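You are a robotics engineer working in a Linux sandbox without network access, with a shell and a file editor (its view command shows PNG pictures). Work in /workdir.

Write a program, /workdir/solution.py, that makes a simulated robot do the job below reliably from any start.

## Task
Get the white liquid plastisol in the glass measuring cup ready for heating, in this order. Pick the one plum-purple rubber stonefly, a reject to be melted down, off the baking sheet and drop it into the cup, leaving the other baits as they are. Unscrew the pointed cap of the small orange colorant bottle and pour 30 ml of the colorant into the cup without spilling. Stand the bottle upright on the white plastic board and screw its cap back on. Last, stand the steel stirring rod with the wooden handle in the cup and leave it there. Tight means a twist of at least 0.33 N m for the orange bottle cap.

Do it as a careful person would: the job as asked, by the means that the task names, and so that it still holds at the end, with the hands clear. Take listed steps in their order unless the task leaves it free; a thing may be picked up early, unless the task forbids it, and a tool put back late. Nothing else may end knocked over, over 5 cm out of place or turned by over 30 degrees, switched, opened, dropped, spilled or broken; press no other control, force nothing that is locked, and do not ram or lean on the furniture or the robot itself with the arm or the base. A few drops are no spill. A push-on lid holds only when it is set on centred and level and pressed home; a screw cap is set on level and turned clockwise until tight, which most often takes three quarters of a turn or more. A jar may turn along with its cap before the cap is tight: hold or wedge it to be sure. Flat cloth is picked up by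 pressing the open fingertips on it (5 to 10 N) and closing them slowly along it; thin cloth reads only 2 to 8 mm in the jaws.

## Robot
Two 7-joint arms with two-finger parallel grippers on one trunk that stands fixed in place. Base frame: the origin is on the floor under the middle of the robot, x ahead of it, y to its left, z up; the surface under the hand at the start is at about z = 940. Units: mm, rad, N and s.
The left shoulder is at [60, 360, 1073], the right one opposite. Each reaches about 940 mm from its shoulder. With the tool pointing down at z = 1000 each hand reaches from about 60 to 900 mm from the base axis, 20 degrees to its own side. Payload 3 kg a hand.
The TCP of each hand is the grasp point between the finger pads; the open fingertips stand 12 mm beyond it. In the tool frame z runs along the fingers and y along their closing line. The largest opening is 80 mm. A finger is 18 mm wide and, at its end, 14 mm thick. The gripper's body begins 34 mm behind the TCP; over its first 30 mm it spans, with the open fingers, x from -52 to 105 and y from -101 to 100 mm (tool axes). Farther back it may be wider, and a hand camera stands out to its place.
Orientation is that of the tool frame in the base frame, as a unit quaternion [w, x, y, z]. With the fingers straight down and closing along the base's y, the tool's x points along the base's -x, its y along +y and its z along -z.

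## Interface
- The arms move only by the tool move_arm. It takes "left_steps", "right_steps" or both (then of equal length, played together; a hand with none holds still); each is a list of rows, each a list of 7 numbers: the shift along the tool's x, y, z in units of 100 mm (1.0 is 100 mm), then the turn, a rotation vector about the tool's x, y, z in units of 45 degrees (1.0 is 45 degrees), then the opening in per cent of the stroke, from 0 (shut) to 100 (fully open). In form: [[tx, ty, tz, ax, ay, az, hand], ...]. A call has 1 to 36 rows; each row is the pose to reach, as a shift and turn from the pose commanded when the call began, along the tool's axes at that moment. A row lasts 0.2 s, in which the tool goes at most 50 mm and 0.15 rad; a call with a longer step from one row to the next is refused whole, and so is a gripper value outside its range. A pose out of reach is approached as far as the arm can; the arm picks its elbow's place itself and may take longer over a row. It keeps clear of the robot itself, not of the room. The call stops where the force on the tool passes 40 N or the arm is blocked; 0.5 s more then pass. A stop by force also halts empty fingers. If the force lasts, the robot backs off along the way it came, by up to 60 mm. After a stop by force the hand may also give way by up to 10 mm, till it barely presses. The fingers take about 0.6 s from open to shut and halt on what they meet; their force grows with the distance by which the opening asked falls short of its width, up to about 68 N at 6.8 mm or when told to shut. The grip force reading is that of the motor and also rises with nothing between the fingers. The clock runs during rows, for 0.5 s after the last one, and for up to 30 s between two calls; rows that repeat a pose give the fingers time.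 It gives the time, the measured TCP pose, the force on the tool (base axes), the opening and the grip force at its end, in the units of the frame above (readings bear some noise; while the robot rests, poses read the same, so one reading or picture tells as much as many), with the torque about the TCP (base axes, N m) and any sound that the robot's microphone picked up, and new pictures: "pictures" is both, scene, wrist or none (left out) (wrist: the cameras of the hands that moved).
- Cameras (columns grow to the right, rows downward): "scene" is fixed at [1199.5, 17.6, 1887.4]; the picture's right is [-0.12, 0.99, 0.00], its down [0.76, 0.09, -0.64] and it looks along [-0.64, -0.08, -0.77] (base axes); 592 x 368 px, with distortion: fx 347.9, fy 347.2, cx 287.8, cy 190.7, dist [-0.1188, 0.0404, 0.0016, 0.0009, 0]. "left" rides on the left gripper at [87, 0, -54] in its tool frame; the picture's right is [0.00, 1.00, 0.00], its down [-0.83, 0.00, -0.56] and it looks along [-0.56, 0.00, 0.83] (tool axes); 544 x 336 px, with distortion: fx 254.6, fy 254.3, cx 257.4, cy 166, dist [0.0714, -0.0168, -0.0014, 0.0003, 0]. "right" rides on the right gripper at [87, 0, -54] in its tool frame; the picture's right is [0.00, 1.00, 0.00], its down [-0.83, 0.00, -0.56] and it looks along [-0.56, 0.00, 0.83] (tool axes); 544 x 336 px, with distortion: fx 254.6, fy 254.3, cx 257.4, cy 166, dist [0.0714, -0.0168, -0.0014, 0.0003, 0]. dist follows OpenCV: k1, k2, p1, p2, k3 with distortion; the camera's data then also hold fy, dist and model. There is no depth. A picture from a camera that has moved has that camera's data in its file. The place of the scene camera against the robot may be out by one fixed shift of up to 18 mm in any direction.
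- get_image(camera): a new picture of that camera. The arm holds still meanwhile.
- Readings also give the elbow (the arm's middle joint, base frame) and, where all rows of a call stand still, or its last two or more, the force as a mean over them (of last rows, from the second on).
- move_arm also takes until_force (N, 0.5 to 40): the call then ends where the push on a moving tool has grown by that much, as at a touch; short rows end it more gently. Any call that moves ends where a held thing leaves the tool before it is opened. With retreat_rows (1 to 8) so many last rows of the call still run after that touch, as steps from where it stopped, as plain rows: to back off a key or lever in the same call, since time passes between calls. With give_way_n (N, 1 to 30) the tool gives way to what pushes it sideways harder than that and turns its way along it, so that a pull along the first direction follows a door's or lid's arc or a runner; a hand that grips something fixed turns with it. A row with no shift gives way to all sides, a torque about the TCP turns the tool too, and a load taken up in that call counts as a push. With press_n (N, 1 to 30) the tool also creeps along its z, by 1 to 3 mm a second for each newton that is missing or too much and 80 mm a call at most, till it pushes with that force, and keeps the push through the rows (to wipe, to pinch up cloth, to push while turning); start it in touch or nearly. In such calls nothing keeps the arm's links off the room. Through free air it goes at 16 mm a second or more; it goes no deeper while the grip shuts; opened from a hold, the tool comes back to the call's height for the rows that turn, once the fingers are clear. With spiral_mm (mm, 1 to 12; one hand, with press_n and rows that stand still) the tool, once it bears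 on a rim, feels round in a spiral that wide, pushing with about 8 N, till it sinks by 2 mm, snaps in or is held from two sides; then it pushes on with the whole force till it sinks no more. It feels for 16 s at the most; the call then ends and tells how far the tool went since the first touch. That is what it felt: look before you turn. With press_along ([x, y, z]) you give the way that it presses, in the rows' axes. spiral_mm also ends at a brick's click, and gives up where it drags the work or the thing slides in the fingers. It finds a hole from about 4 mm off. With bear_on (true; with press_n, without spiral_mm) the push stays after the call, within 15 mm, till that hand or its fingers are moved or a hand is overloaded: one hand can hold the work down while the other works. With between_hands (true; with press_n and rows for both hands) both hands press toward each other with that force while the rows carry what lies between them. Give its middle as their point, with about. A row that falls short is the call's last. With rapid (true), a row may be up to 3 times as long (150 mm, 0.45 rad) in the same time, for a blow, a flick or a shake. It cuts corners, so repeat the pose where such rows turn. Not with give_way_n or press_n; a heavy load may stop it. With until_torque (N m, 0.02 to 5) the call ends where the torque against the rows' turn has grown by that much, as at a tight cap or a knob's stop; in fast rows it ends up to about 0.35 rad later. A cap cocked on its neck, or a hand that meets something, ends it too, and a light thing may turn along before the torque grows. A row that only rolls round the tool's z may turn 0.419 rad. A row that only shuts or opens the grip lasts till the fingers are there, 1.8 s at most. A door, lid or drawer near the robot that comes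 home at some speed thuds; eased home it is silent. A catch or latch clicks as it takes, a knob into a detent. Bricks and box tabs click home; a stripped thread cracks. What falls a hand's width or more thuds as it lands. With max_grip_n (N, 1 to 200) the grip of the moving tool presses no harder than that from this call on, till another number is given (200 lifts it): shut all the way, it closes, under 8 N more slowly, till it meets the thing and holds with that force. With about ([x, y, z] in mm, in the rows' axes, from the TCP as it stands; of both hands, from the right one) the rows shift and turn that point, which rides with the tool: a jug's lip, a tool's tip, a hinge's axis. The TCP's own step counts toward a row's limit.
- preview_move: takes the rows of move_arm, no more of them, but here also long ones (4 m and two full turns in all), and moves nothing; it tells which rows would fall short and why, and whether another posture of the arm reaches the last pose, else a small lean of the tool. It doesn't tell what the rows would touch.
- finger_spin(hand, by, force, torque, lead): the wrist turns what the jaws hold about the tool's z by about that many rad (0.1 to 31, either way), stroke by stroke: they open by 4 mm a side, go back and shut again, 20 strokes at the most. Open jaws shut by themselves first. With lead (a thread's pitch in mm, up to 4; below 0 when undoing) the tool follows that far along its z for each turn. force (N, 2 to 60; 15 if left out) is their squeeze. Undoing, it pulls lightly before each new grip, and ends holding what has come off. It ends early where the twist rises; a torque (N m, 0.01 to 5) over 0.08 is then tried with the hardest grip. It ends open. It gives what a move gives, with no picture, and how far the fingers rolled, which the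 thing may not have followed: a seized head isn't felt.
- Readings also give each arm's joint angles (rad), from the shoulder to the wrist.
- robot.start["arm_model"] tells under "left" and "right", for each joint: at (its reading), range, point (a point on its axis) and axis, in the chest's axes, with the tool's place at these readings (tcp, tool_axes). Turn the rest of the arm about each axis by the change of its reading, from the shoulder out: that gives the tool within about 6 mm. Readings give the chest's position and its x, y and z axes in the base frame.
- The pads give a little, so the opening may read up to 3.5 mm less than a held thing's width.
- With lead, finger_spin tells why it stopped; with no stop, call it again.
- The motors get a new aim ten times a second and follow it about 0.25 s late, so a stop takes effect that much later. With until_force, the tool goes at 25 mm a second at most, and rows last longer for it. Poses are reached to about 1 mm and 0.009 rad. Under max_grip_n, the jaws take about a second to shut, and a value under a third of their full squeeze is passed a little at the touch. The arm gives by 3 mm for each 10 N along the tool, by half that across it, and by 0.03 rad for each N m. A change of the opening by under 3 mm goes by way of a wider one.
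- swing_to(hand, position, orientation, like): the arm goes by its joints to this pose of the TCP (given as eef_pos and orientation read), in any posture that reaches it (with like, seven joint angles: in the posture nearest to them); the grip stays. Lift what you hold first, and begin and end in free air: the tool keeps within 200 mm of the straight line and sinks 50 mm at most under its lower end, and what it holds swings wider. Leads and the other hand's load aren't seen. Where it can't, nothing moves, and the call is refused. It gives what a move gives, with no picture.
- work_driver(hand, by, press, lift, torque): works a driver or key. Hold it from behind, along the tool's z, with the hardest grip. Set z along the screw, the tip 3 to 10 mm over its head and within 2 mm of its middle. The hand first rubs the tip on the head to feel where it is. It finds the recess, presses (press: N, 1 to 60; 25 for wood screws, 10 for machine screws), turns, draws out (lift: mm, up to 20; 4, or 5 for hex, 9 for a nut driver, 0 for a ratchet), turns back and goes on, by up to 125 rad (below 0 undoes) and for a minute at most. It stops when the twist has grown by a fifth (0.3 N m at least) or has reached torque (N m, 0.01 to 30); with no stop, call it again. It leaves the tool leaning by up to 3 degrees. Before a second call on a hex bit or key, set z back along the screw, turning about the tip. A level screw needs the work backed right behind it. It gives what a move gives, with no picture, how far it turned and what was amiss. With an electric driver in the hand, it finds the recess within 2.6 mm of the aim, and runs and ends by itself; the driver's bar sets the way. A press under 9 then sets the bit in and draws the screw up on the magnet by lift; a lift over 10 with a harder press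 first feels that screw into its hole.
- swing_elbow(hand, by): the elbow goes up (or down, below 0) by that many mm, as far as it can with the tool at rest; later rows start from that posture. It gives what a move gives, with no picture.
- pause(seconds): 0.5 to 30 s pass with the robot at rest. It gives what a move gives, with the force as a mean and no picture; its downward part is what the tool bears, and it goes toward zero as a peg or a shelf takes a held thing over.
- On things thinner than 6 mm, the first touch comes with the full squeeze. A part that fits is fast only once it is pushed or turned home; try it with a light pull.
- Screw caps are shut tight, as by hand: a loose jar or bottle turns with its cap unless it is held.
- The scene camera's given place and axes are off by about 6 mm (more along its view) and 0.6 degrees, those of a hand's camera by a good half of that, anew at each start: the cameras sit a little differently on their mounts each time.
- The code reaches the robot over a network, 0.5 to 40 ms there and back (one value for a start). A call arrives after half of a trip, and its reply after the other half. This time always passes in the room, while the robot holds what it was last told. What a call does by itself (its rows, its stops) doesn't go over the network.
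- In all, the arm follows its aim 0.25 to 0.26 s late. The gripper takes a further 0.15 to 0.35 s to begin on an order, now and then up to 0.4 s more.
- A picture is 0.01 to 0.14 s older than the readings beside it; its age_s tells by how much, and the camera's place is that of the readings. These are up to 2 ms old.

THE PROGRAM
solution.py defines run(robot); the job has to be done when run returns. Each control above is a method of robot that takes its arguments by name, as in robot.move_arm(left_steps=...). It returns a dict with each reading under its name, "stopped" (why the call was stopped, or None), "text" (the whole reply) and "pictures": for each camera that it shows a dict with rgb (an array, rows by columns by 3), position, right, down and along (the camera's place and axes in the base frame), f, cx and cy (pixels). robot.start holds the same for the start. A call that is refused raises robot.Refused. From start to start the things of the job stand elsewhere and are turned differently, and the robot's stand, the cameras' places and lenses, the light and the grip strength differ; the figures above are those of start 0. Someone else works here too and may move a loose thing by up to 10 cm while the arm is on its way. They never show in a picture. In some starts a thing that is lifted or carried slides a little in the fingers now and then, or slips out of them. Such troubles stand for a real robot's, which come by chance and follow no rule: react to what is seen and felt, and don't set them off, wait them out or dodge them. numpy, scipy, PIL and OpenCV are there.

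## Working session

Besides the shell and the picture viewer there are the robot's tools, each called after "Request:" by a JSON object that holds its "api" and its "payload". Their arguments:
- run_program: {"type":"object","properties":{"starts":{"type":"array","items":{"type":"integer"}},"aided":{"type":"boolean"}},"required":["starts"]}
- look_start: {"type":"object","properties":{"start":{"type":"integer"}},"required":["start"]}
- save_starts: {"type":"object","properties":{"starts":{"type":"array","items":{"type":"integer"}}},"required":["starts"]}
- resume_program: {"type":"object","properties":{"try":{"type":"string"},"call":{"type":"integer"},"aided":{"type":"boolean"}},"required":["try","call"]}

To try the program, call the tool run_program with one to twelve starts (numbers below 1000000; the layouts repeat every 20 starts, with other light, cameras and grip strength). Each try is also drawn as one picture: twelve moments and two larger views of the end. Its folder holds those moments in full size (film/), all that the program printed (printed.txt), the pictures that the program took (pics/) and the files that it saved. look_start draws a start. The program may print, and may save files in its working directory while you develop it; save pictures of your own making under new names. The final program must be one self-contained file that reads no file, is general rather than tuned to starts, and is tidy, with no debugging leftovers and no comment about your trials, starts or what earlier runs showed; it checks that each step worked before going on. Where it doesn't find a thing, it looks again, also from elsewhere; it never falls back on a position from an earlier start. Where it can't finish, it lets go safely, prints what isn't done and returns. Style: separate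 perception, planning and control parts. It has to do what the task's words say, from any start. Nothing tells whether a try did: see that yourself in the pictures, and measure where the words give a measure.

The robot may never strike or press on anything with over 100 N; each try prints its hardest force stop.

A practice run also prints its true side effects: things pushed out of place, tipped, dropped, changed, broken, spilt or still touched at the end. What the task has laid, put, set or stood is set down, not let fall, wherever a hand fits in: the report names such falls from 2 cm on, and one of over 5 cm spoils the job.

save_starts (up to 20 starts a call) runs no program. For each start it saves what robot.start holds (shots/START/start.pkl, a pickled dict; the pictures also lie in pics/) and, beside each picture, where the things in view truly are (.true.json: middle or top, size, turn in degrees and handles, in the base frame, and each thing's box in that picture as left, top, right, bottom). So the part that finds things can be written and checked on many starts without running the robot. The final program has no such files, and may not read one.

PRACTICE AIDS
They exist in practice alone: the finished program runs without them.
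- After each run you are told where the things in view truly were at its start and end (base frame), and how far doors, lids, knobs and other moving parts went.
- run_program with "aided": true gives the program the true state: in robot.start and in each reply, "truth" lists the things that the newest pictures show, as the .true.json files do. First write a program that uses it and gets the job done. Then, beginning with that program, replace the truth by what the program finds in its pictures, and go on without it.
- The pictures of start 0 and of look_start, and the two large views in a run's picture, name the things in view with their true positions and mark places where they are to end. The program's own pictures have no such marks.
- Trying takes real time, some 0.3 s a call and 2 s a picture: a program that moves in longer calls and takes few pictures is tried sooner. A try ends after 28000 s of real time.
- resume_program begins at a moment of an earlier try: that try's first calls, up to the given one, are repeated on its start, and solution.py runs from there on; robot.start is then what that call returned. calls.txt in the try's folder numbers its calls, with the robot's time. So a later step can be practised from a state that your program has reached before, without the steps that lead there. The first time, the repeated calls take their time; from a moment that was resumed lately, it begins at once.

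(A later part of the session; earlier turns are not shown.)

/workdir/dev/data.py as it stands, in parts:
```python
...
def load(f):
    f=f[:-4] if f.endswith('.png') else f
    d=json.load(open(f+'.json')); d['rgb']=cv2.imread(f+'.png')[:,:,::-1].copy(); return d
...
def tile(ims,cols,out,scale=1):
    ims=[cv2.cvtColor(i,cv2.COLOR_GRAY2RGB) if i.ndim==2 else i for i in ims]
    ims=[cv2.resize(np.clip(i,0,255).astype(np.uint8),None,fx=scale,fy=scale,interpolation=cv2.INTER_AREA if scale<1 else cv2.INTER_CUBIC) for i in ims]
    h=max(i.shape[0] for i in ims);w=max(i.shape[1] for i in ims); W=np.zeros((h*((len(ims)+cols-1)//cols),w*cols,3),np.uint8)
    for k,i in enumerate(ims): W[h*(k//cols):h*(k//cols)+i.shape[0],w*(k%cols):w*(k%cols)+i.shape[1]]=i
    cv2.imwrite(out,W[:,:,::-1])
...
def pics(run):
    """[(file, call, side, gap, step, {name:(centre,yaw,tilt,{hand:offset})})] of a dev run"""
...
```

```bash
cd /workdir && cat src/p4_job.py
```

```text
# Where each camera looks from to search the work top: its place, and the hand's yaw and tilt in degrees.
VIEWPOINTS = {
    "left": [((400, 170, 1330), 0, 25), ((520, 200, 1300), 75, 25), ((600, 230, 1270), 0, 5), ((560, 260, 1290), -80, 20)],
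    "right": [((430, -175, 1330), 0, 25), ((500, -230, 1300), 90, 25), ((620, -250, 1310), 0, 5), ((560, -180, 1290), -70, 20)],
}
FLY_OPENING, ROD_OPENING, CAP_OPENING = 26.0, 34.0, 48.0
HANDOVER_Z = TABLE_Z + 195.0
CAP_TORQUE = 0.5


def persist(step, tries=4):
    """Run the step, again after a setback."""
    for attempt in range(tries):
        try:
            return step()
        except Setback as setback:
            if attempt == tries - 1:
                raise
            print(f"Trying again: {setback}.")


class Job:
    """The steps of the job and what is known of the things."""

    def __init__(self, robot):
        self.rig = Rig(robot)
        self.left, self.right = Hand(self.rig, "left"), Hand(self.rig, "right")
        self.cup = self.cup_handle = self.board = self.tub = self.bottle = self.stand = None
        self.survey_views = {}

    def other(self, hand):
        return self.right if hand is self.left else self.left

    def obstacles(self, with_bottle=True):
        posts = cup_posts(self.cup, self.cup_handle)
        if self.tub is not None:
            posts.append(post(self.tub, TUB_RADIUS, TUB_HEIGHT))
        if with_bottle:
            posts.append(post(self.bottle, BOTTLE_RADIUS, self.bottle[2] - TABLE_Z + BOTTLE_HEIGHT))
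        return posts

    # ---- Looking ----

    def search(self, name, find, hands, first=0):
        """What find makes of a view, from one viewpoint after the other till it finds the thing."""
        for hand in hands:
            if len(hands) > 1:
                self.other(hand).park()
            points = VIEWPOINTS[hand.side]
            for place, yaw, tilt in points[first:] + points[:first]:
                found = find(hand.look_from(place, deg(yaw), deg(tilt)))
                if found is not None:
                    return found
        raise Setback(f"{name} is not to be seen")

    def recall(self, name, find, side, order):
        """What find makes of the survey's views, or else of new ones."""
        for index in order:
            found = find(self.survey_views[side][index])
            if found is not None:
                return found
        return self.search(name, find, (self.left, self.right))

    def survey(self):
        """Calibrate both hand cameras and find the things that the arms must keep clear of."""
        for hand in (self.right, self.left):
            self.other(hand).park()
            hand.opening = 0.0
            views = [hand.look_from(place, deg(yaw), deg(tilt)) for place, yaw, tilt in VIEWPOINTS[hand.side]]
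            error = find_mount_error(views)
            hand.mount_error = np.zeros(6) if error is None else error
            for view in views:
                view.correct(hand.mount_error)
            self.survey_views[hand.side] = views
        self.tub = find_tub(self.survey_views["left"][2])
        self.board = self.recall("the board", find_board, "right", (2, 0, 1, 3))
        self.bottle = self.recall("the bottle", find_bottle, "right", (0, 1, 3))
        self.cup = max((find_cup(view) for side in VIEWPOINTS for view in self.survey_views[side][:2]), key=lambda found: found[1])[0]
        self.measure_cup(self.left)

    def measure_cup(self, hand):
        """Find the cup's axis and handle from straight above."""
        for _ in range(4):
            view = hand.look_down(at_height(self.cup, TABLE_Z + 320))
            axis, quality = find_cup(view, self.cup, 160.0)
            NOTE("cup", axis, quality)
            if quality < 0.9:
                axis = self.search("the cup", clear_cup, (hand,))
            centred, self.cup = quality > 0.9 and apart(axis, self.cup) < 35, axis
            if centred:
                self.cup_handle = find_cup_handle(view, axis)
                return
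        raise Setback("the cup is not to be seen from above")

    def cup_is_there(self, view):
        """Whether the view shows the cup where it was last measured."""
        axis, quality = find_cup(view, self.cup, 130.0)
        NOTE("cup there", axis, quality)
        return apart(axis, self.cup) < 10

    # ---- Taking flat things off the table ----

    def pinch(self, hand, grip, force, sounding=0.0):
        """Lower the fingers to the grip, or to the surface within sounding under it, and shut them; returns their gap."""
        hand.reach(grip.moved(16 * UP), speed=90.0)
        if hand.feel(grip.moved(-sounding * UP), force=3.0, speed=9.0):
            NOTE("pinch at", hand.position - grip.position)
            if hand.position[2] > grip.position[2] + 8:
                raise Setback("the fingers came down on something")
            hand.move(hand.pose.moved(1.2 * UP))
        return hand.grip(0.0, force)

    # ---- The stonefly ----

    def drop_fly(self):
        self.fly = self.recall("the plum stonefly", lambda view: find_fly(view, self.cup), "left", (2, 1, 0, 3))
        persist(self.carry_fly, 6)

    def carry_fly(self):
        hand = self.left
        fly, self.fly = self.fly, None
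        hand.rise()
        hand.grip(FLY_OPENING)
        if fly is None:
            fly = self.search("the plum stonefly", lambda view: find_fly(view, self.cup), (hand,), first=2)
        grip = self.hover_over_fly(hand, fly)
        gap = self.pinch(hand, grip, 20.0, sounding=9.0)
        hand.rise()
        view = hand.look()
        NOTE("fly gap", gap, hand.gap)
        if hand.gap < 1.5:
            raise Setback("the stonefly is not in the fingers")
        self.measure_cup(hand)
        over = Pose(at_height(self.cup, TABLE_Z + CUP_HEIGHT + 40), hand.pose.yaw)
        hand.move(over)
        self.cup_is_there(hand.look())
        if hand.gap < 1.5:
            raise Setback("the stonefly has slipped out of the fingers")
        if hand.feel(over.at(TABLE_Z + CUP_HEIGHT - 22), speed=25.0):
            raise Setback("the hand met the cup")
        hand.grip(FLY_OPENING)
        self.measure_cup(hand)

    def hover_over_fly(self, hand, fly):
        """Bring the open fingers close over the fly, following it if it lies otherwise; returns the grip."""
        clutter = []
        for _ in range(5):
            grip = plan_fly_grip(hand.model, fly, FLY_OPENING, self.obstacles() + clutter)
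            if grip is None:
                raise Setback("there is no room to grip the stonefly")
            hover = grip.moved(45 * UP)
            if apart(hand.position, hover.position) > 15 or abs(hand.pose.yaw - hover.yaw) > 0.3:
                hand.rise()
                hand.move(hover.at(TRAVEL_Z))
            hand.move(hover, speed=150.0)
            view = hand.look()
            seen = find_fly(view, self.cup)
            NOTE("fly", fly, seen)
            if seen is None:
                raise Setback("the stonefly is no longer where it was")
            settled = apart(seen.point, fly.point) < 2.5 and abs(np.sin(seen.yaw - fly.yaw)) < 0.2
            fly, clutter = seen, [post(point, 1.0, 12.0) for point in find_clutter(view, seen)]
            if settled and clearance(hand_balls(grip, FLY_OPENING), self.obstacles() + clutter) > 0:
                return grip.moved(at_height(seen.point - grip.position, 0))
        raise Setback("the stonefly cannot be made out steadily")

    # ---- The bottle ----

    def open_bottle(self):
        self.left.park()
        view = self.right.look_down(self.board.point + [-50, 20, 320])
        self.board = find_board(view) or self.board
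        self.stand = plan_stand(self.left.model, self.board, self.obstacles(with_bottle=False))
        NOTE("stand", self.board, self.stand)
        if self.stand is None:
            raise Setback("the cup leaves the arm no room to stand the bottle on the board")
        persist(self.hand_bottle_over)
        persist(self.unscrew, 3)

    def hand_bottle_over(self):
        """The right hand lifts the bottle by its cap, and the left hand takes its body."""
        left, right, hold = self.left, self.right, self.stand.pose.at(HANDOVER_Z)
        crossed = right.model.unwound(hold.yaw - np.pi / 2, hold.position)
        self.take_bottle_by_cap(right)
        offer = Pose(hold.position + (CAP_GRIP - BODY_GRIP) * UP, crossed)
        right.move(right.pose.at(offer.position[2]), speed=120.0)
        right.look()
        right.reach(offer, speed=160.0)
        right.look()
        left.swing(*plan_level_wait(left.model, self.stand.hand_side))
        left.opening = WIDE_OPEN
        hold = Pose(right.position - (CAP_GRIP - BODY_GRIP) * UP, hold.yaw, hold.tilt)
        left.move(Pose(hold.point([50, 0, -150]), hold.yaw, hold.tilt))
        left.reach(Pose(hold.point([0, 0, -70]), hold.yaw, hold.tilt), speed=120.0)
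        NOTE("ready", left.read("joint angles"), left.read("elbow"))
        left.look()
        left.reach(hold, speed=70.0)
        gap = left.grip(0.0)
        NOTE("body gap", gap, left.read("joint angles"))
        if abs(gap - 2 * BOTTLE_RADIUS + 1.5) > 3:
            raise Setback("the left hand has not got the bottle")
        left.look()

    def take_bottle_by_cap(self, hand):
        hand.rise()
        hand.opening = CAP_OPENING
        found = []
        for yaw in deg([190, 10, 190, 10, 100]):
            hover = Pose(self.bottle + (BOTTLE_HEIGHT + 26) * UP, yaw)
            hand.move(hover.at(max(hand.position[2], TRAVEL_Z)), hover)
            base = find_bottle(hand.look(), self.bottle, 130.0)
            NOTE("bottle", base)
            if base is None:
                base, found = self.search("the bottle", find_bottle, (hand,)), []
            elif apart(base, self.bottle) > 25:
                found = []
            else:
                found.append(base)
            self.bottle = base
            if len(found) > 1 and apart(found[-1], found[-2]) < 9:
                break
        else:
            raise Setback("the bottle cannot be made out steadily")
        self.bottle = np.mean(found[-2:], axis=0)
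        grip = Pose(self.bottle + CAP_GRIP * UP, hand.pose.yaw)
        hand.reach(grip.moved(40 * UP), speed=80.0)
        if hand.feel(grip, speed=25.0):
            raise Setback("the fingers came down on the bottle")
        gap = hand.grip(0.0)
        NOTE("cap gap", gap)
        if abs(gap - 23) > 2.5:
            hand.grip(CAP_OPENING)
            raise Setback("the fingers have not got the bottle's cap")
        hand.look()

    def unscrew(self):
        left, right = self.left, self.right
        right.grip(CAP_OPENING - 10)
        right.move(Pose(right.position, right.model.unwound(left.pose.yaw, right.position)))
        account = right.spin(-12.0, 40.0, 1.0)
        NOTE("unscrew", account.split("\n")[-3:], right.position - left.position)
        if "come off" not in account:
            raise Setback("the cap has not come off")
        right.opening = 0.0
        right.look()
        right.move(right.pose.moved(35 * UP), speed=60.0)
        left.look()
        right.move(Pose(self.board.point + [-90, -130, 290], deg(20)))
        right.look()

    def pour(self):
        hand = self.left
        base, axis = np.array([-BODY_GRIP, 0, 0]), np.array([1.0, 0, 0])
        yaw = hand.model.outward(self.cup) + self.stand.hand_side * deg(100)

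        def tipped(pitch):
            return pour_pose(self.cup, yaw, deg(pitch), base, axis)

        hand.move(hand.pose.moved(20 * UP), tipped(20).moved(40 * UP), tipped(45), tipped(60), speed=150.0)
        hand.look()
        hand.reach(tipped(75), speed=80.0, turn_speed=0.3)
        self.cup_is_there(hand.look())
        POUR(self, hand, tipped)
        hand.look()
        hand.move(tipped(60), tipped(45), tipped(20).moved(40 * UP), self.stand.pose.at(HANDOVER_Z), speed=150.0)

    def stand_bottle(self):
        hand, pose = self.left, self.stand.pose
        NOTE("stand", hand.read("joint angles"), hand.read("elbow"))
        hand.look()
        hand.move(pose.moved(22 * UP), speed=90.0)
        NOTE("room", stand_room(hand.model, pose, hand.model.solve(pose, hand.read("joint angles")), self.board, self.obstacles(False)))
        touched = hand.feel(pose.moved(-15 * UP), speed=15.0)
        NOTE("stood", touched, hand.position - pose.position, hand.read("joint angles"))
        if not touched:
            raise Setback("the bottle has not met the board")
        hand.look()
        hand.release(2 * BOTTLE_RADIUS + 6)
        self.rig.call("pause", seconds=1.0)
        hand.look()
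        hand.grip(0.0, 6.0)
        hand.grip(0.0)

    def close_bottle(self):
        left, right = self.left, self.right
        seen = find_standing_bottle(left.look(), at_height(left.position, self.board.point[2]))
        if seen is None:
            raise Setback("the bottle is not between the fingers")
        depth = (seen - left.position) @ left.axes[:, 2]
        self.bottle = at_height(left.position + depth * left.axes[:, 2], self.board.point[2])
        NOTE("standing", self.bottle, depth)
        over = Pose(self.bottle + (BOTTLE_HEIGHT + 20) * UP, right.model.unwound(left.pose.yaw + deg(10), self.bottle))
        right.move(over.moved(40 * UP), over)
        right.look()
        self.seat_cap(over)
        left.look()
        right.release(32.0)
        right.reach(right.pose.at(self.bottle[2] + CAP_GRIP + 2.5))
        account = right.spin(14.0, 25.0, CAP_TORQUE)
        NOTE("screw", right.position - self.bottle, right.gap)
        left.look()
        right.grip(CAP_OPENING)
        right.move(right.pose.moved(60 * UP), speed=100.0)
        right.park()
        left.release(WIDE_OPEN)
        left.look()
        back = Pose(left.pose.point([0, 0, -12]), left.pose.yaw, left.pose.tilt)
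        left.move(back, back.at(TRAVEL_Z + 50), speed=100.0)
        left.move(plan_level_wait(left.model, self.stand.hand_side)[0])
        left.park()

    def seat_cap(self, over):
        """Feel the height of the mouth with the cap held off centre, then feel the cap down over the neck."""
        hand, lowest = self.right, self.bottle[2] + CAP_GRIP - 8
        beside = over.moved(6 * over.axes[:, 1])
        hand.reach(beside.at(self.bottle[2] + CAP_GRIP + 19), speed=60.0)
        if not hand.feel(beside.at(lowest), force=2.0, speed=8.0):
            raise Setback("the cap has not met the bottle")
        mouth = hand.position[2]
        NOTE("mouth", hand.position - self.bottle)
        for x, y in ((0, 0), (4, 0), (-4, 0), (0, 4), (0, -4)):
            aim = over.moved(over.axes @ [x, y, 0])
            hand.move(hand.pose.at(mouth + 3))
            hand.reach(aim.at(mouth + 3))
            hand.feel(aim.at(lowest), force=2.0, speed=8.0)
            NOTE("cap set", hand.position - self.bottle)
            if hand.position[2] > mouth - 3:
                hand.spiral(force=5.0, width=4.0)
                NOTE("cap seated", hand.position - self.bottle)
            if hand.position[2] < mouth - 3:
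                return
        raise Setback("the cap does not go over the neck")

    # ---- The rod ----

    def stand_rod(self):
        persist(self.carry_rod, 5)

    def carry_rod(self):
        rod = self.search("the rod", clear_rod, (self.left,))
        plan = plan_rod([self.left.model, self.right.model], rod, ROD_OPENING, self.cup, self.cup_handle, self.obstacles())
        NOTE("rod", rod, plan)
        if plan is None:
            rod = self.shift_rod(rod)
            plan = plan_rod([self.left.model, self.right.model], rod, ROD_OPENING, self.cup, self.cup_handle, self.obstacles())
            NOTE("rod", rod, plan)
        if plan is None:
            raise Setback("there is no room to grip the rod's handle")
        hand = self.left if plan.side == "left" else self.right
        self.other(hand).park()
        rod, grip = self.hover_over_rod(hand, rod, plan.grip)
        gap = self.pinch(hand, grip, 200.0)
        NOTE("rod gap", gap)
        if not 12 < gap < 22:
            hand.grip(ROD_OPENING)
            raise Setback("the fingers have not got the rod's handle")
        tip = (at_height(rod.point + ROD_STEEL * heading(rod.yaw), TABLE_Z + 4) - hand.position) @ hand.axes
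        butt = (at_height(rod.point - ROD_HANDLE * heading(rod.yaw), TABLE_Z + ROD_AXIS_HEIGHT) - hand.position) @ hand.axes
        hand.look()
        hand.rise(TRAVEL_Z + 60)
        hand.look()
        high, above, inside, leaning = rod_path(self.cup, plan.yaw, tip, (butt - tip) / np.linalg.norm(butt - tip))
        hand.move(Pose(at_height(high.position, TRAVEL_Z + 110), plan.yaw), high)
        hand.move(above, speed=100.0)
        hand.look()
        hand.move(inside, speed=80.0)
        hand.feel(leaning, leaning.moved(-25 * UP), force=2.0)
        NOTE("rod down", hand.position - leaning.position)
        hand.look()
        hand.grip(ROD_OPENING)
        self.rig.call("pause", seconds=1.0)
        hand.move(Pose(hand.pose.point([0, 0, -70]), hand.pose.yaw, hand.pose.tilt), speed=90.0)
        hand.look()
        hand.move(Pose(hand.position + 110 * UP, plan.yaw, deg(25)), slack=40.0)
        hand.look_down(at_height(self.cup, TABLE_Z + 420))
        hand.park()

    def hover_over_rod(self, hand, rod, grip):
        """Bring the open fingers close over the grip and look again; returns the rod and the grip as they now are."""
        hand.rise()
        hand.opening = ROD_OPENING
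        hand.move(grip.at(TRAVEL_Z))
        hand.move(grip.moved(60 * UP), speed=150.0)
        seen, quality = find_rod(hand.look(), rod.point, 30.0)
        NOTE("rod close", seen, quality)
        turn = wrap(seen.yaw - rod.yaw)
        if quality < 1.5 or apart(seen.point, rod.point) > 14 or abs(turn) > 0.12:
            raise Setback("the rod is no longer where it was")
        offset = turned(turn * UP) @ (grip.position - rod.point)
        return seen, Pose(seen.point + offset, grip.yaw + turn, grip.tilt)

    def shift_rod(self, rod):
        """Take the rod by its steel and lay it where its handle can be gripped."""
        hand = self.left
        view = hand.look_down(at_height(0.8 * self.cup + 0.2 * self.board.point, TABLE_Z + 380))
        plan = plan_rod_shift(hand.model, rod, FLY_OPENING, self.obstacles(), find_free_table(view))
        NOTE("shift", plan)
        if plan is None:
            raise Setback("there is no free place to lay the rod")
        grip, place, laid = plan
        hand.rise()
        hand.opening = ROD_OPENING
        hand.move(grip.at(TRAVEL_Z))
        hand.look()
        gap = self.pinch(hand, grip, 200.0)
        NOTE("steel gap", gap)
        if gap < 3:
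            raise Setback("the fingers have not got the rod")
        height = hand.position[2]
        hand.rise()
        hand.move(place.at(TRAVEL_Z), place.at(height + 25), speed=160.0)
        hand.look()
        hand.feel(place.at(height - 4), force=2.5)
        hand.grip(ROD_OPENING)
        hand.rise()
        return laid


def clear_cup(view):
    axis, quality = find_cup(view)
    return axis if quality > 0.9 else None


def clear_rod(view):
    rod, quality = find_rod(view)
    NOTE("rod?", rod, quality)
    return rod if quality > 1.9 else None


def run(robot):
    job = Job(robot)
    steps = [("finding the things", job.survey),
             ("dropping the stonefly into the cup", job.drop_fly),
             ("unscrewing the cap", job.open_bottle),
             ("pouring the colorant", job.pour),
             ("standing the bottle on the board", job.stand_bottle),
             ("screwing the cap on", job.close_bottle),
             ("standing the rod in the cup", job.stand_rod)]
    for index, (name, step) in enumerate(steps):
        try:
            step()
        except Setback as setback:
            print(f"Not done: {'; '.join(name for name, _ in steps[index:])}. Reason: {setback}.")
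            return
    print("Done.")
```

```bash
cd /workdir && cat dev/lg.py dev/data.py; ls runs; python3 dev/lg.py 021_start104 | sed -n '/stand_rod/,$p' | cut -c1-330
```

```text
import sys,re,glob
# compact log: drop unchanged truth entries
for d in sys.argv[1:]:
  for f in sorted(glob.glob('/workdir/runs/%s*/log.txt'%d)):
    print('#####',f.split('/')[-2]); last={}
    for l in open(f):
        l=l.rstrip().replace('np.float64','').replace('array','').replace('Lying','L').replace('point=','').replace('position=','')
        l=re.sub(r'(\d\.\d\d)\d+',r'\1',l); l=re.sub(r' +',' ',l)
        m=re.match(r'(.*pic \w+ gap [\d.-]+) ?(.*)',l)
        if m:
            out=[]
            for e in m.group(2).split(' | '):
                k=e.split(' ')[0]
                if last.get(k)!=e: out.append(e)
                last[k]=e
            if out: print(m.group(1),' | '.join(out))
        elif 'changed by as much' in l or 'dbg q' in l: pass
        else: print(l[:300])
import json,glob,os,numpy as np,cv2
def load(f):
    f=f[:-4] if f.endswith('.png') else f
    d=json.load(open(f+'.json')); d['rgb']=cv2.imread(f+'.png')[:,:,::-1].copy(); return d
def layout(s):
    T={}
    for c in ['scene','left','right']:
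        for t in json.load(open(f'/workdir/shots/{s%20}/pics/000_{c}.true.json'))['things']: T[t['name']]=t
    return T
def u(a): a=np.radians(a); return np.array([np.cos(a),np.sin(a)])
def cupc(T): t=T['measuring cup']; return np.array(t['centre'][:2])+21.7*u(t["yaw"])
SURV=[21,23,25,28,31,33]
def surv(s):
    f=sorted(glob.glob(f'/workdir/runs/008_start{s}/pics/*.png')); L=[x for x in f if 'left' in x]; R=[x for x in f if 'right' in x]
    return dict(cl=L[1],cr=R[1],sheet=L[2],board=R[2],fly=L[3],b0=R[3],b1=R[4],cup=L[4],rod=L[5])
def tile(ims,cols,out,scale=1):
    ims=[cv2.cvtColor(i,cv2.COLOR_GRAY2RGB) if i.ndim==2 else i for i in ims]
    ims=[cv2.resize(np.clip(i,0,255).astype(np.uint8),None,fx=scale,fy=scale,interpolation=cv2.INTER_AREA if scale<1 else cv2.INTER_CUBIC) for i in ims]
    h=max(i.shape[0] for i in ims);w=max(i.shape[1] for i in ims); W=np.zeros((h*((len(ims)+cols-1)//cols),w*cols,3),np.uint8)
    for k,i in enumerate(ims): W[h*(k//cols):h*(k//cols)+i.shape[0],w*(k%cols):w*(k%cols)+i.shape[1]]=i
    cv2.imwrite(out,W[:,:,::-1])
S2=[22,24,26,27,32,33]
def surv2(s):
    f=sorted(glob.glob(f'/workdir/runs/011_start{s}/pics/*.png')); return [x for x in f if 'left' in x],[x for x in f if 'right' in x]
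def tool_of(p):
    import sol
    u_,_,v=np.linalg.svd(np.column_stack([p['right'],p['down'],p['along']])); u2,_,v2=np.linalg.svd(sol.CAMERA_AXES_IN_TOOL)
    R=u_@v@(u2@v2).T; return np.array(p['position'])-R@sol.CAMERA_IN_TOOL,R
class Dbg:
    def __init__(s): s.ims=[]
    def __call__(s,*a):
        if hasattr(a[0],'rgb'):
            v,rays,res,out=a; im=cv2.resize(np.clip(v.rgb,0,255).astype(np.uint8),None,fx=2,fy=2); px=v.project(v.origin+rays*100)
            for p in out: im[int(p[1]*2+1),int(p[0]*2+1)]=(255,255,0)
            for p,r in zip(px,res): cv2.circle(im,(int(p[0]*2+1),int(p[1]*2+1)),1,(0,255,255) if abs(r)<1.2 else (255,0,255),-1)
            s.ims.append(im)
        else: print(' ',*a,end=' ')
import re,pickle
def pics(run):
    """[(file, call, side, gap, step, {name:(centre,yaw,tilt,{hand:offset})})] of a dev run"""
    files=[f for f in sorted(glob.glob(f'/workdir/runs/{run}/pics/*.png')) if not os.path.basename(f).startswith('000')]
    out=[];step=None
    for l in open(f'/workdir/runs/{run}/log.txt'):
        if '=== step' in l: step=l.split()[-1]
        m=re.match(r'\[(\d+) .*?\]\s+pic (\w+) gap ([\d.-]+) ?(.*)',l)
        if not m: continue
        T={}
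        for e in m.group(4).split(' | '):
            k=re.match(r'(\w+) \[(.*?)\] y(-?\d+) t(-?\d+)(.*)',e)
            if k: T[k.group(1)]=(np.array(k.group(2).split(),float),int(k.group(3)),int(k.group(4)),{h:np.array(v.split(),float) for h,v in re.findall(r'([lr])\[(.*?)\]',k.group(5))})
        out.append([int(m.group(1)),m.group(2),float(m.group(3)),step,T])
    assert len(files)==len(out),(len(files),len(out))
    return [(f,*o) for f,o in zip(files,out)]
def mounts(run):
    f=sorted(glob.glob(f'/workdir/runs/{run}/state_*.pkl'),key=os.path.getmtime)
    f=[x for x in f if 'survey' not in x][0]
    return {k:v[0] for k,v in pickle.load(open(f,'rb'))[1].items()}
002_start0
003_start0
004_start0
005_start0
006_start0
007_start0
008_start21
008_start23
008_start25
008_start28
008_start31
008_start33
009_start0
010_start0
011_start22
011_start24
011_start26
011_start27
011_start32
011_start33
012_start0
013_start0
014_start0
015_start101
015_start102
015_start103
015_start104
015_start105
015_start106
015_start108
015_start110
015_start111
015_start112
015_start118
015_start119
016_start118
017_start118
018_start103
018_start104
018_start106
018_start107
018_start109
018_start111
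018_start112
018_start113
018_start114
018_start115
018_start116
018_start117
019_start103
020_start103
021_start104
021_start106
021_start107
021_start109
021_start110
021_start111
021_start112
021_start113
021_start114
021_start115
021_start116
021_start117
[148 658s 2018] === step stand_rod
[150 660s 2035] pic left gap 80.1 bottle [ 667 -250 1014] y-81 t0 | cap [ 666 -250 1091] y1 t0
[150 660s 2039] rod? L(([390.25, 181.54, 951. ]), yaw=0.83) 2.52
[150 660s 2039] rod L(([390.25, 181.54, 951. ]), yaw=0.83) None
[152 666s 2088] shift (Pose(([453.81, 252.14, 955. ]), yaw=(0.83), tilt=0.0), Pose(([599.52, -45.96, 955. ]), yaw=(0.34), tilt=0.0), L(([510.25, -78.46, 951. ]), yaw=(0.34)))
[160 678s 2152] steel gap 11.0
[163 684s 2185] pic left gap 11.0 rod [543 -68 972] y20 t0 l[58.4 -0.2 6.7]
[166 689s 2212] rod L(([510.25, -78.46, 951. ]), yaw=(0.34)) RodPlan(side='left', grip=Pose(([470.78, -92.82, 955. ]), yaw=(0.34), tilt=(-0.13)), yaw=(1.08))
[169 692s 2226] pic left gap 33.8 rod [545 -64 948] y20 t0 l[-68. 1.6 78.5]
[169 692s 2227] rod close L(([514.09, -74.4 , 951. ]), yaw=0.33) 2.67
[175 701s 2262] rod gap 0.3
[176 702s 2266] PRINT Trying again: the fingers have not got the rod's handle.
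[179 706s 2291] pic left gap 33.8 rod [505 18 948] y29 t0
[179 706s 2296] rod? L(([459.92, 1.53, 951. ]), yaw=0.28) 1.32
[181 714s 2336] rod? L(([847.13, 189.99, 951. ]), yaw=-2.11) 1.27
[183 722s 2375] rod? L(([850.25, 39.72, 951. ]), yaw=-0.83) 1.62
[185 729s 2418] rod? L(([862.73, 196.34, 951. ]), yaw=-0.68) 1.83
[185 729s 2418] PRINT Trying again: the rod is not to be seen.
[187 736s 2459] rod? L(([459.28, 1.92, 951. ]), yaw=0.27) 1.3
[189 745s 2507] rod? L(([842.64, 192.06, 951. ]), yaw=-2.28) 1.27
[191 754s 2578] rod? L(([851. , 39.77, 951. ]), yaw=-0.84) 1.61
[193 761s 2673] rod? L(([863.11, 195.86, 951. ]), yaw=-0.68) 1.85
[193 761s 2673] PRINT Trying again: the rod is not to be seen.
[195 769s 2754] rod? L(([457.33, 1.27, 951. ]), yaw=0.39) 1.32
[197 776s 2828] rod? L(([845.43, 190.64, 951. ]), yaw=-2.09) 1.17
[199 783s 2903] rod? L(([864.82, 53.37, 951. ]), yaw=-0.84) 1.61
[201 790s 2985] rod? L(([953.38, 113.37, 951. ]), yaw=2.32) 1.86
[201 790s 2985] PRINT Trying again: the rod is not to be seen.
[203 798s 3064] rod? L(([458.22, 1.75, 951. ]), yaw=0.27) 1.3
[205 805s 3138] rod? L(([846.59, 190.68, 951. ]), yaw=-2.10) 1.27
[207 812s 3215] rod? L(([850.84, 39.67, 951. ]), yaw=-0.83) 1.61
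[209 819s 3273] rod? L(([953.74, 112.94, 951. ]), yaw=2.32) 1.85
[209 819s 3273] PRINT Not done: standing the rod in the cup. Reason: the rod is not to be seen.
```

```bash
cd /workdir && python3 dev/lg.py 021_start114 | sed -n '/open_bottle/,$p' | cut -c1-300
```

```text
[45 68s 129] === step open_bottle
[49 76s 144] stand L(([ 741.31, -178.43, 951. ]), yaw=(2.35)) Stand(pose=Pose(([ 695.35, -181.96, 1008. ]), yaw=(2.17), tilt=1.57), joints=([0.62, 0.72, 0.06, 1.49, 2.66, 0.69, 0.34]))
[53 88s 165] pic right gap 47.9 cap [ 506 -76 1080] y147 t0 r[-3.2 2.1 45.2]
[53 88s 166] bottle [507.52 -77.62 940. ]
[56 95s 177] pic right gap 47.9 cap [ 506 -76 1080] y147 t0 r[ 0.7 1.9 45.7]
[56 95s 177] bottle [505.38 -74.08 940. ]
[59 101s 187] cap gap 23.0
[60 101s 189] pic right gap 23.0 bottle [ 506 -76 1003] y147 t0 r[-0.2 0.1 68.8] | cap [ 506 -76 1080] y147 t0 r[-0.5 -0.2 -8.2]
[62 103s 195] pic right gap 23.0 bottle [ 508 -76 1139] y147 t0 r[-0.4 -0.3 68.5] | cap [ 508 -76 1216] y147 t0 r[-0.4 -0.2 -8.5]
[64 105s 202] pic right gap 23.0 bottle [ 695 -182 1140] y172 t0 r[-0.2 -0.2 68.9] | cap [ 695 -182 1217] y172 t0 r[-0.1 -0.4 -8.1]
[70 115s 224] ready [0.45 0.36 0.23 1.75 2.56 0.58 0.43] [ 217.1 262. 1342.4]
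[71 115s 225] pic left gap 80.1 bottle [ 695 -181 1141] y172 t0 l[ 5.3 -2.2 69.2] r[-0.9 -0. 68.2] | cap [ 695 -181 1218] y172 t0 l[82.3 -1.9 68.7] r[-1. -0.2 -8.8]
[74 120s 236] body gap 41.9 [0.52 0.58 0.23 1.42 2.53 0.46 0.43]
[75 120s 237] pic left gap 41.9 bottle [ 694 -181 1141] y172 t0 l[ 6.5 -0.1 -0.6] r[-0.3 0.5 68.3] | cap [ 695 -181 1218] y172 t0 l[83.5 -1.2 0.1] r[-1.1 -0.2 -8.7]
[78 145s 293] ! finger_spin ['fingers rolled: -4.71', 'strokes: 3', 'stopped: it has come off its thread and is still held']
[78 145s 293] unscrew ['fingers rolled: -4.71', 'strokes: 3', 'stopped: it has come off its thread and is still held'] [-0.2 -0.6 82.2]
[79 145s 295] pic right gap 23.1 bottle [ 694 -182 1141] y171 t1 l[5.9 0.4 0.2] r[ 0.2 0.7 76.3] | cap [ 694 -182 1225] y82 t0 l[89.9 0.2 -0.5] r[ 0.1 -0.2 -7.7]
[81 146s 301] pic left gap 41.9 bottle [ 694 -182 1141] y171 t1 l[5.7 0.3 0.2] | cap [ 695 -182 1261] y82 t1 r[ 0.6 0.1 -8.4]
[84 153s 327] pic right gap 22.6 bottle [ 694 -182 1141] y171 t1 l[5.8 0.4 0.2] | cap [ 652 -307 1249] y-113 t1 r[ 0.1 0. -8.2]
[84 153s 327] === step pour
[86 159s 352] pic left gap 41.9 bottle [ 443 217 1127] y136 t60 l[ 6. -0.1 -0.1] | cap [ 652 -307 1249] y-113 t1 r[ 0.2 -0.3 -8.2]
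[89 162s 363] pic left gap 41.9 bottle [ 443 220 1113] y148 t75 l[6.3 0.1 0.4] | cap [ 652 -307 1249] y-113 t1 r[ 0.2 -0.3 -8.1]
[89 162s 363] cup there [421.8 159.15 940. ] 1.0
[89 162s 363] tilt 15.16
[95 345s 839] W [1090. 1090. 1180. 1090. 1090. 1050.] 1098.33
[96 350s 910] stop None 14.77
[97 350s 912] pic left gap 41.8 bottle [ 443 219 1114] y148 t75 l[ 6.4 -0.5 -0.4] | cap [ 652 -307 1249] y-113 t0 r[ 0.2 -0.4 -8.1]
[103 534s 1296] W [770. 730. 730. 760. 780. 830.] 766.67
[103 534s 1296] POURED 96 16 33.81
[104 534s 1299] pic left gap 41.9 bottle [ 443 219 1114] y148 t75 l[ 6.5 -0.4 -0.4] | cap [ 652 -307 1249] y-112 t0 r[ 0.2 -0.3 -8.1]
[105 540s 1323] === step stand_bottle
[105 540s 1323] stand [0.5 0.58 0.24 1.42 2.53 0.46 0.43] [ 259.7 226.1 1295.7]
[106 540s 1325] pic left gap 41.9 bottle [ 696 -180 1142] y171 t1 l[ 6.7 -0.2 0.3] | cap [ 652 -307 1249] y-112 t0 r[ 0.1 0.1 -8.2]
[107 542s 1331] room 49.57
[108 544s 1339] stood True [ 1.95 -0.34 -0.3 ] [0.5 0.74 0.22 1.47 2.63 0.65 0.27]
[109 544s 1340] pic left gap 41.9 bottle [ 697 -182 1014] y171 t0 l[ 6.3 0.1 -0.4] | cap [ 652 -307 1249] y-112 t0 r[ 0.2 -0.3 -8.2]
[113 548s 1351] pic left gap 48.3 bottle [ 697 -182 1014] y171 t0 l[ 6.3 0.1 -0.3] | cap [ 652 -307 1249] y-112 t0 r[ 0.2 -0.3 -8.1]
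[115 552s 1359] === step close_bottle
[116 552s 1360] pic left gap 42.1 bottle [ 697 -182 1014] y171 t0 l[ 6.3 -0. -0.4]
[116 552s 1361] standing [ 698.08 -183.59 951. ] 1.56
[118 557s 1378] pic right gap 22.6 bottle [ 697 -182 1014] y171 t0 l[ 6.3 0.2 -0.2] | cap [ 699 -184 1140] y2 t0 r[ 0.7 -0.1 -7. ]
[123 564s 1399] mouth [ -4.48 -4.61 139.9 ]
[126 567s 1410] cap set [ 0.62 0.59 139.8 ]
[127 576s 1443] ! move_arm ['the right tool went since the first touch: [-4.7, 0.2, -4.5]', 'stopped in row 3 (right hand): it sank and bears again, or is held from two sides; the commanded pose is now the measured one']
[127 576s 1443] cap seated [ -4.08 0.99 135.4 ]
[128 576s 1445] pic left gap 42.1 bottle [ 695 -183 1014] y171 t1 l[ 6. -0. 0.1] r[ 0.5 0.4 72.4] | cap [ 694 -183 1094] y2 t1 l[86. -0. 0.2] r[ 0.3 0.2 -7.6]
[132 608s 1526] ! finger_spin ['fingers rolled: 4.81', 'strokes: 4', 'stopped: the twist at the wrist rose to the torque asked for']
[132 608s 1526] screw [ -4.18 0.59 131.6 ] 37.1
[133 608s 1528] pic left gap 42.1 bottle [ 695 -183 1014] y171 t1 l[ 6. -0.3 -0.2] r[-0.9 -0.5 68.6] | cap [ 694 -183 1091] y98 t1 l[83. -0.2 -0.2] r[-0.1 -0.1 -8.4]
[141 618s 1555] pic left gap 80.1 bottle [ 696 -184 1014] y171 t0 l[ 6. -0.6 1.2] | cap [ 696 -184 1091] y98 t0 l[83. -1.3 1.6]
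[144 627s 1569] === step stand_rod
[146 629s 1573] pic left gap 80.1 bottle [ 696 -184 1014] y171 t0 | cap [ 696 -184 1091] y98 t0
[146 629s 1577] rod? L(([312.61, 182.62, 951. ]), yaw=0.79) 2.34
[146 629s 1578] rod L(([312.61, 182.62, 951. ]), yaw=0.79) RodPlan(side='left', grip=Pose(([283.17, 152.67, 955. ]), yaw=(0.79), tilt=(-0.38)), yaw=(1.15))
[149 638s 1591] pic left gap 33.9 rod [339 211 948] y45 t0 l[-51. 0.1 92.8]
[149 638s 1593] rod close L(([312.67, 187.57, 951. ]), yaw=0.78) 1.27
[149 638s 1593] PRINT Trying again: the rod is no longer where it was.
[152 643s 1605] pic left gap 33.9 rod [339 211 948] y45 t0
[152 643s 1609] rod? L(([312.6, 183.3, 951. ]), yaw=0.79) 2.47
[152 643s 1609] rod L(([312.6, 183.3, 951. ]), yaw=0.79) RodPlan(side='left', grip=Pose(([283.16, 153.34, 955. ]), yaw=(0.79), tilt=(-0.38)), yaw=(1.15))
[155 652s 1625] pic left gap 33.9 rod [339 211 948] y45 t0 l[-49.7 -0.7 91.7]
[155 652s 1626] rod close L(([311.57, 187.22, 951. ]), yaw=0.78) 1.16
[155 652s 1626] PRINT Trying again: the rod is no longer where it was.
[158 657s 1638] pic left gap 33.9 rod [339 211 948] y45 t0
[158 657s 1642] rod? L(([417.01, 287.93, 951. ]), yaw=-2.37) 2.07
[158 657s 1642] rod L(([417.01, 287.93, 951. ]), yaw=-2.37) RodPlan(side='left', grip=Pose(([447.22, 317.11, 955. ]), yaw=(-2.37), tilt=(-0.13)), yaw=(1.15))
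[162 669s 1660] rod close L(([415.88, 292.4 , 951. ]), yaw=-2.32) 2.18
[167 676s 1675] pinch at [0.48 0.19 4.6 ]
[169 679s 1690] rod gap 8.5
[170 680s 1700] PRINT Trying again: the fingers have not got the rod's handle.
[174 687s 1722] rod? L(([312.17, 183.07, 951. ]), yaw=0.78) 2.51
[174 687s 1722] rod L(([312.17, 183.07, 951. ]), yaw=0.78) RodPlan(side='left', grip=Pose(([282.47, 153.37, 955. ]), yaw=(0.78), tilt=(-0.38)), yaw=(1.15))
[177 696s 1735] pic left gap 34.1 rod [339 211 948] y45 t0 l[-49.7 1.3 92.2]
[177 696s 1736] rod close L(([312.23, 186.61, 951. ]), yaw=0.78) 1.27
[177 696s 1736] PRINT Trying again: the rod is no longer where it was.
[180 702s 1746] pic left gap 34.1 rod [339 211 948] y45 t0
[180 702s 1751] rod? L(([415.9 , 289.31, 951. ]), yaw=-2.34) 2.18
[180 702s 1751] rod L(([415.9 , 289.31, 951. ]), yaw=-2.34) RodPlan(side='left', grip=Pose(([445.33, 319.26, 955. ]), yaw=(-2.34), tilt=(-0.13)), yaw=(1.15))
[184 714s 1767] rod close L(([417.66, 290.34, 951. ]), yaw=-2.36) 1.87
[188 720s 1781] pinch at [ 0.09 -0.37 8. ]
[190 722s 1794] rod gap 7.8
[191 724s 1805] PRINT Not done: standing the rod in the cup. Reason: the fingers have not got the rod's handle.
```

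```bash
cd /workdir/dev && cat > r1.py <<'E'
import sys; from data import *
run=sys.argv[1]; lo=int(sys.argv[2]); n=int(sys.argv[3])
P=[p for p in pics(run) if p[1]>=lo][:n]
ims=[]
for p in P:
    im=load(p[0])['rgb']; cv2.putText(im,'%d %s'%(p[1],p[2]),(5,18),0,0.6,(255,255,0),2); ims.append(im)
tile(ims,3,'/tmp/t.png')
E
python3 r1.py 021_start104 150 9; cp /tmp/t.png /tmp/a.png; python3 r1.py 021_start114 146 6; cp /tmp/t.png /tmp/b.png
```

```text
(no output)
```

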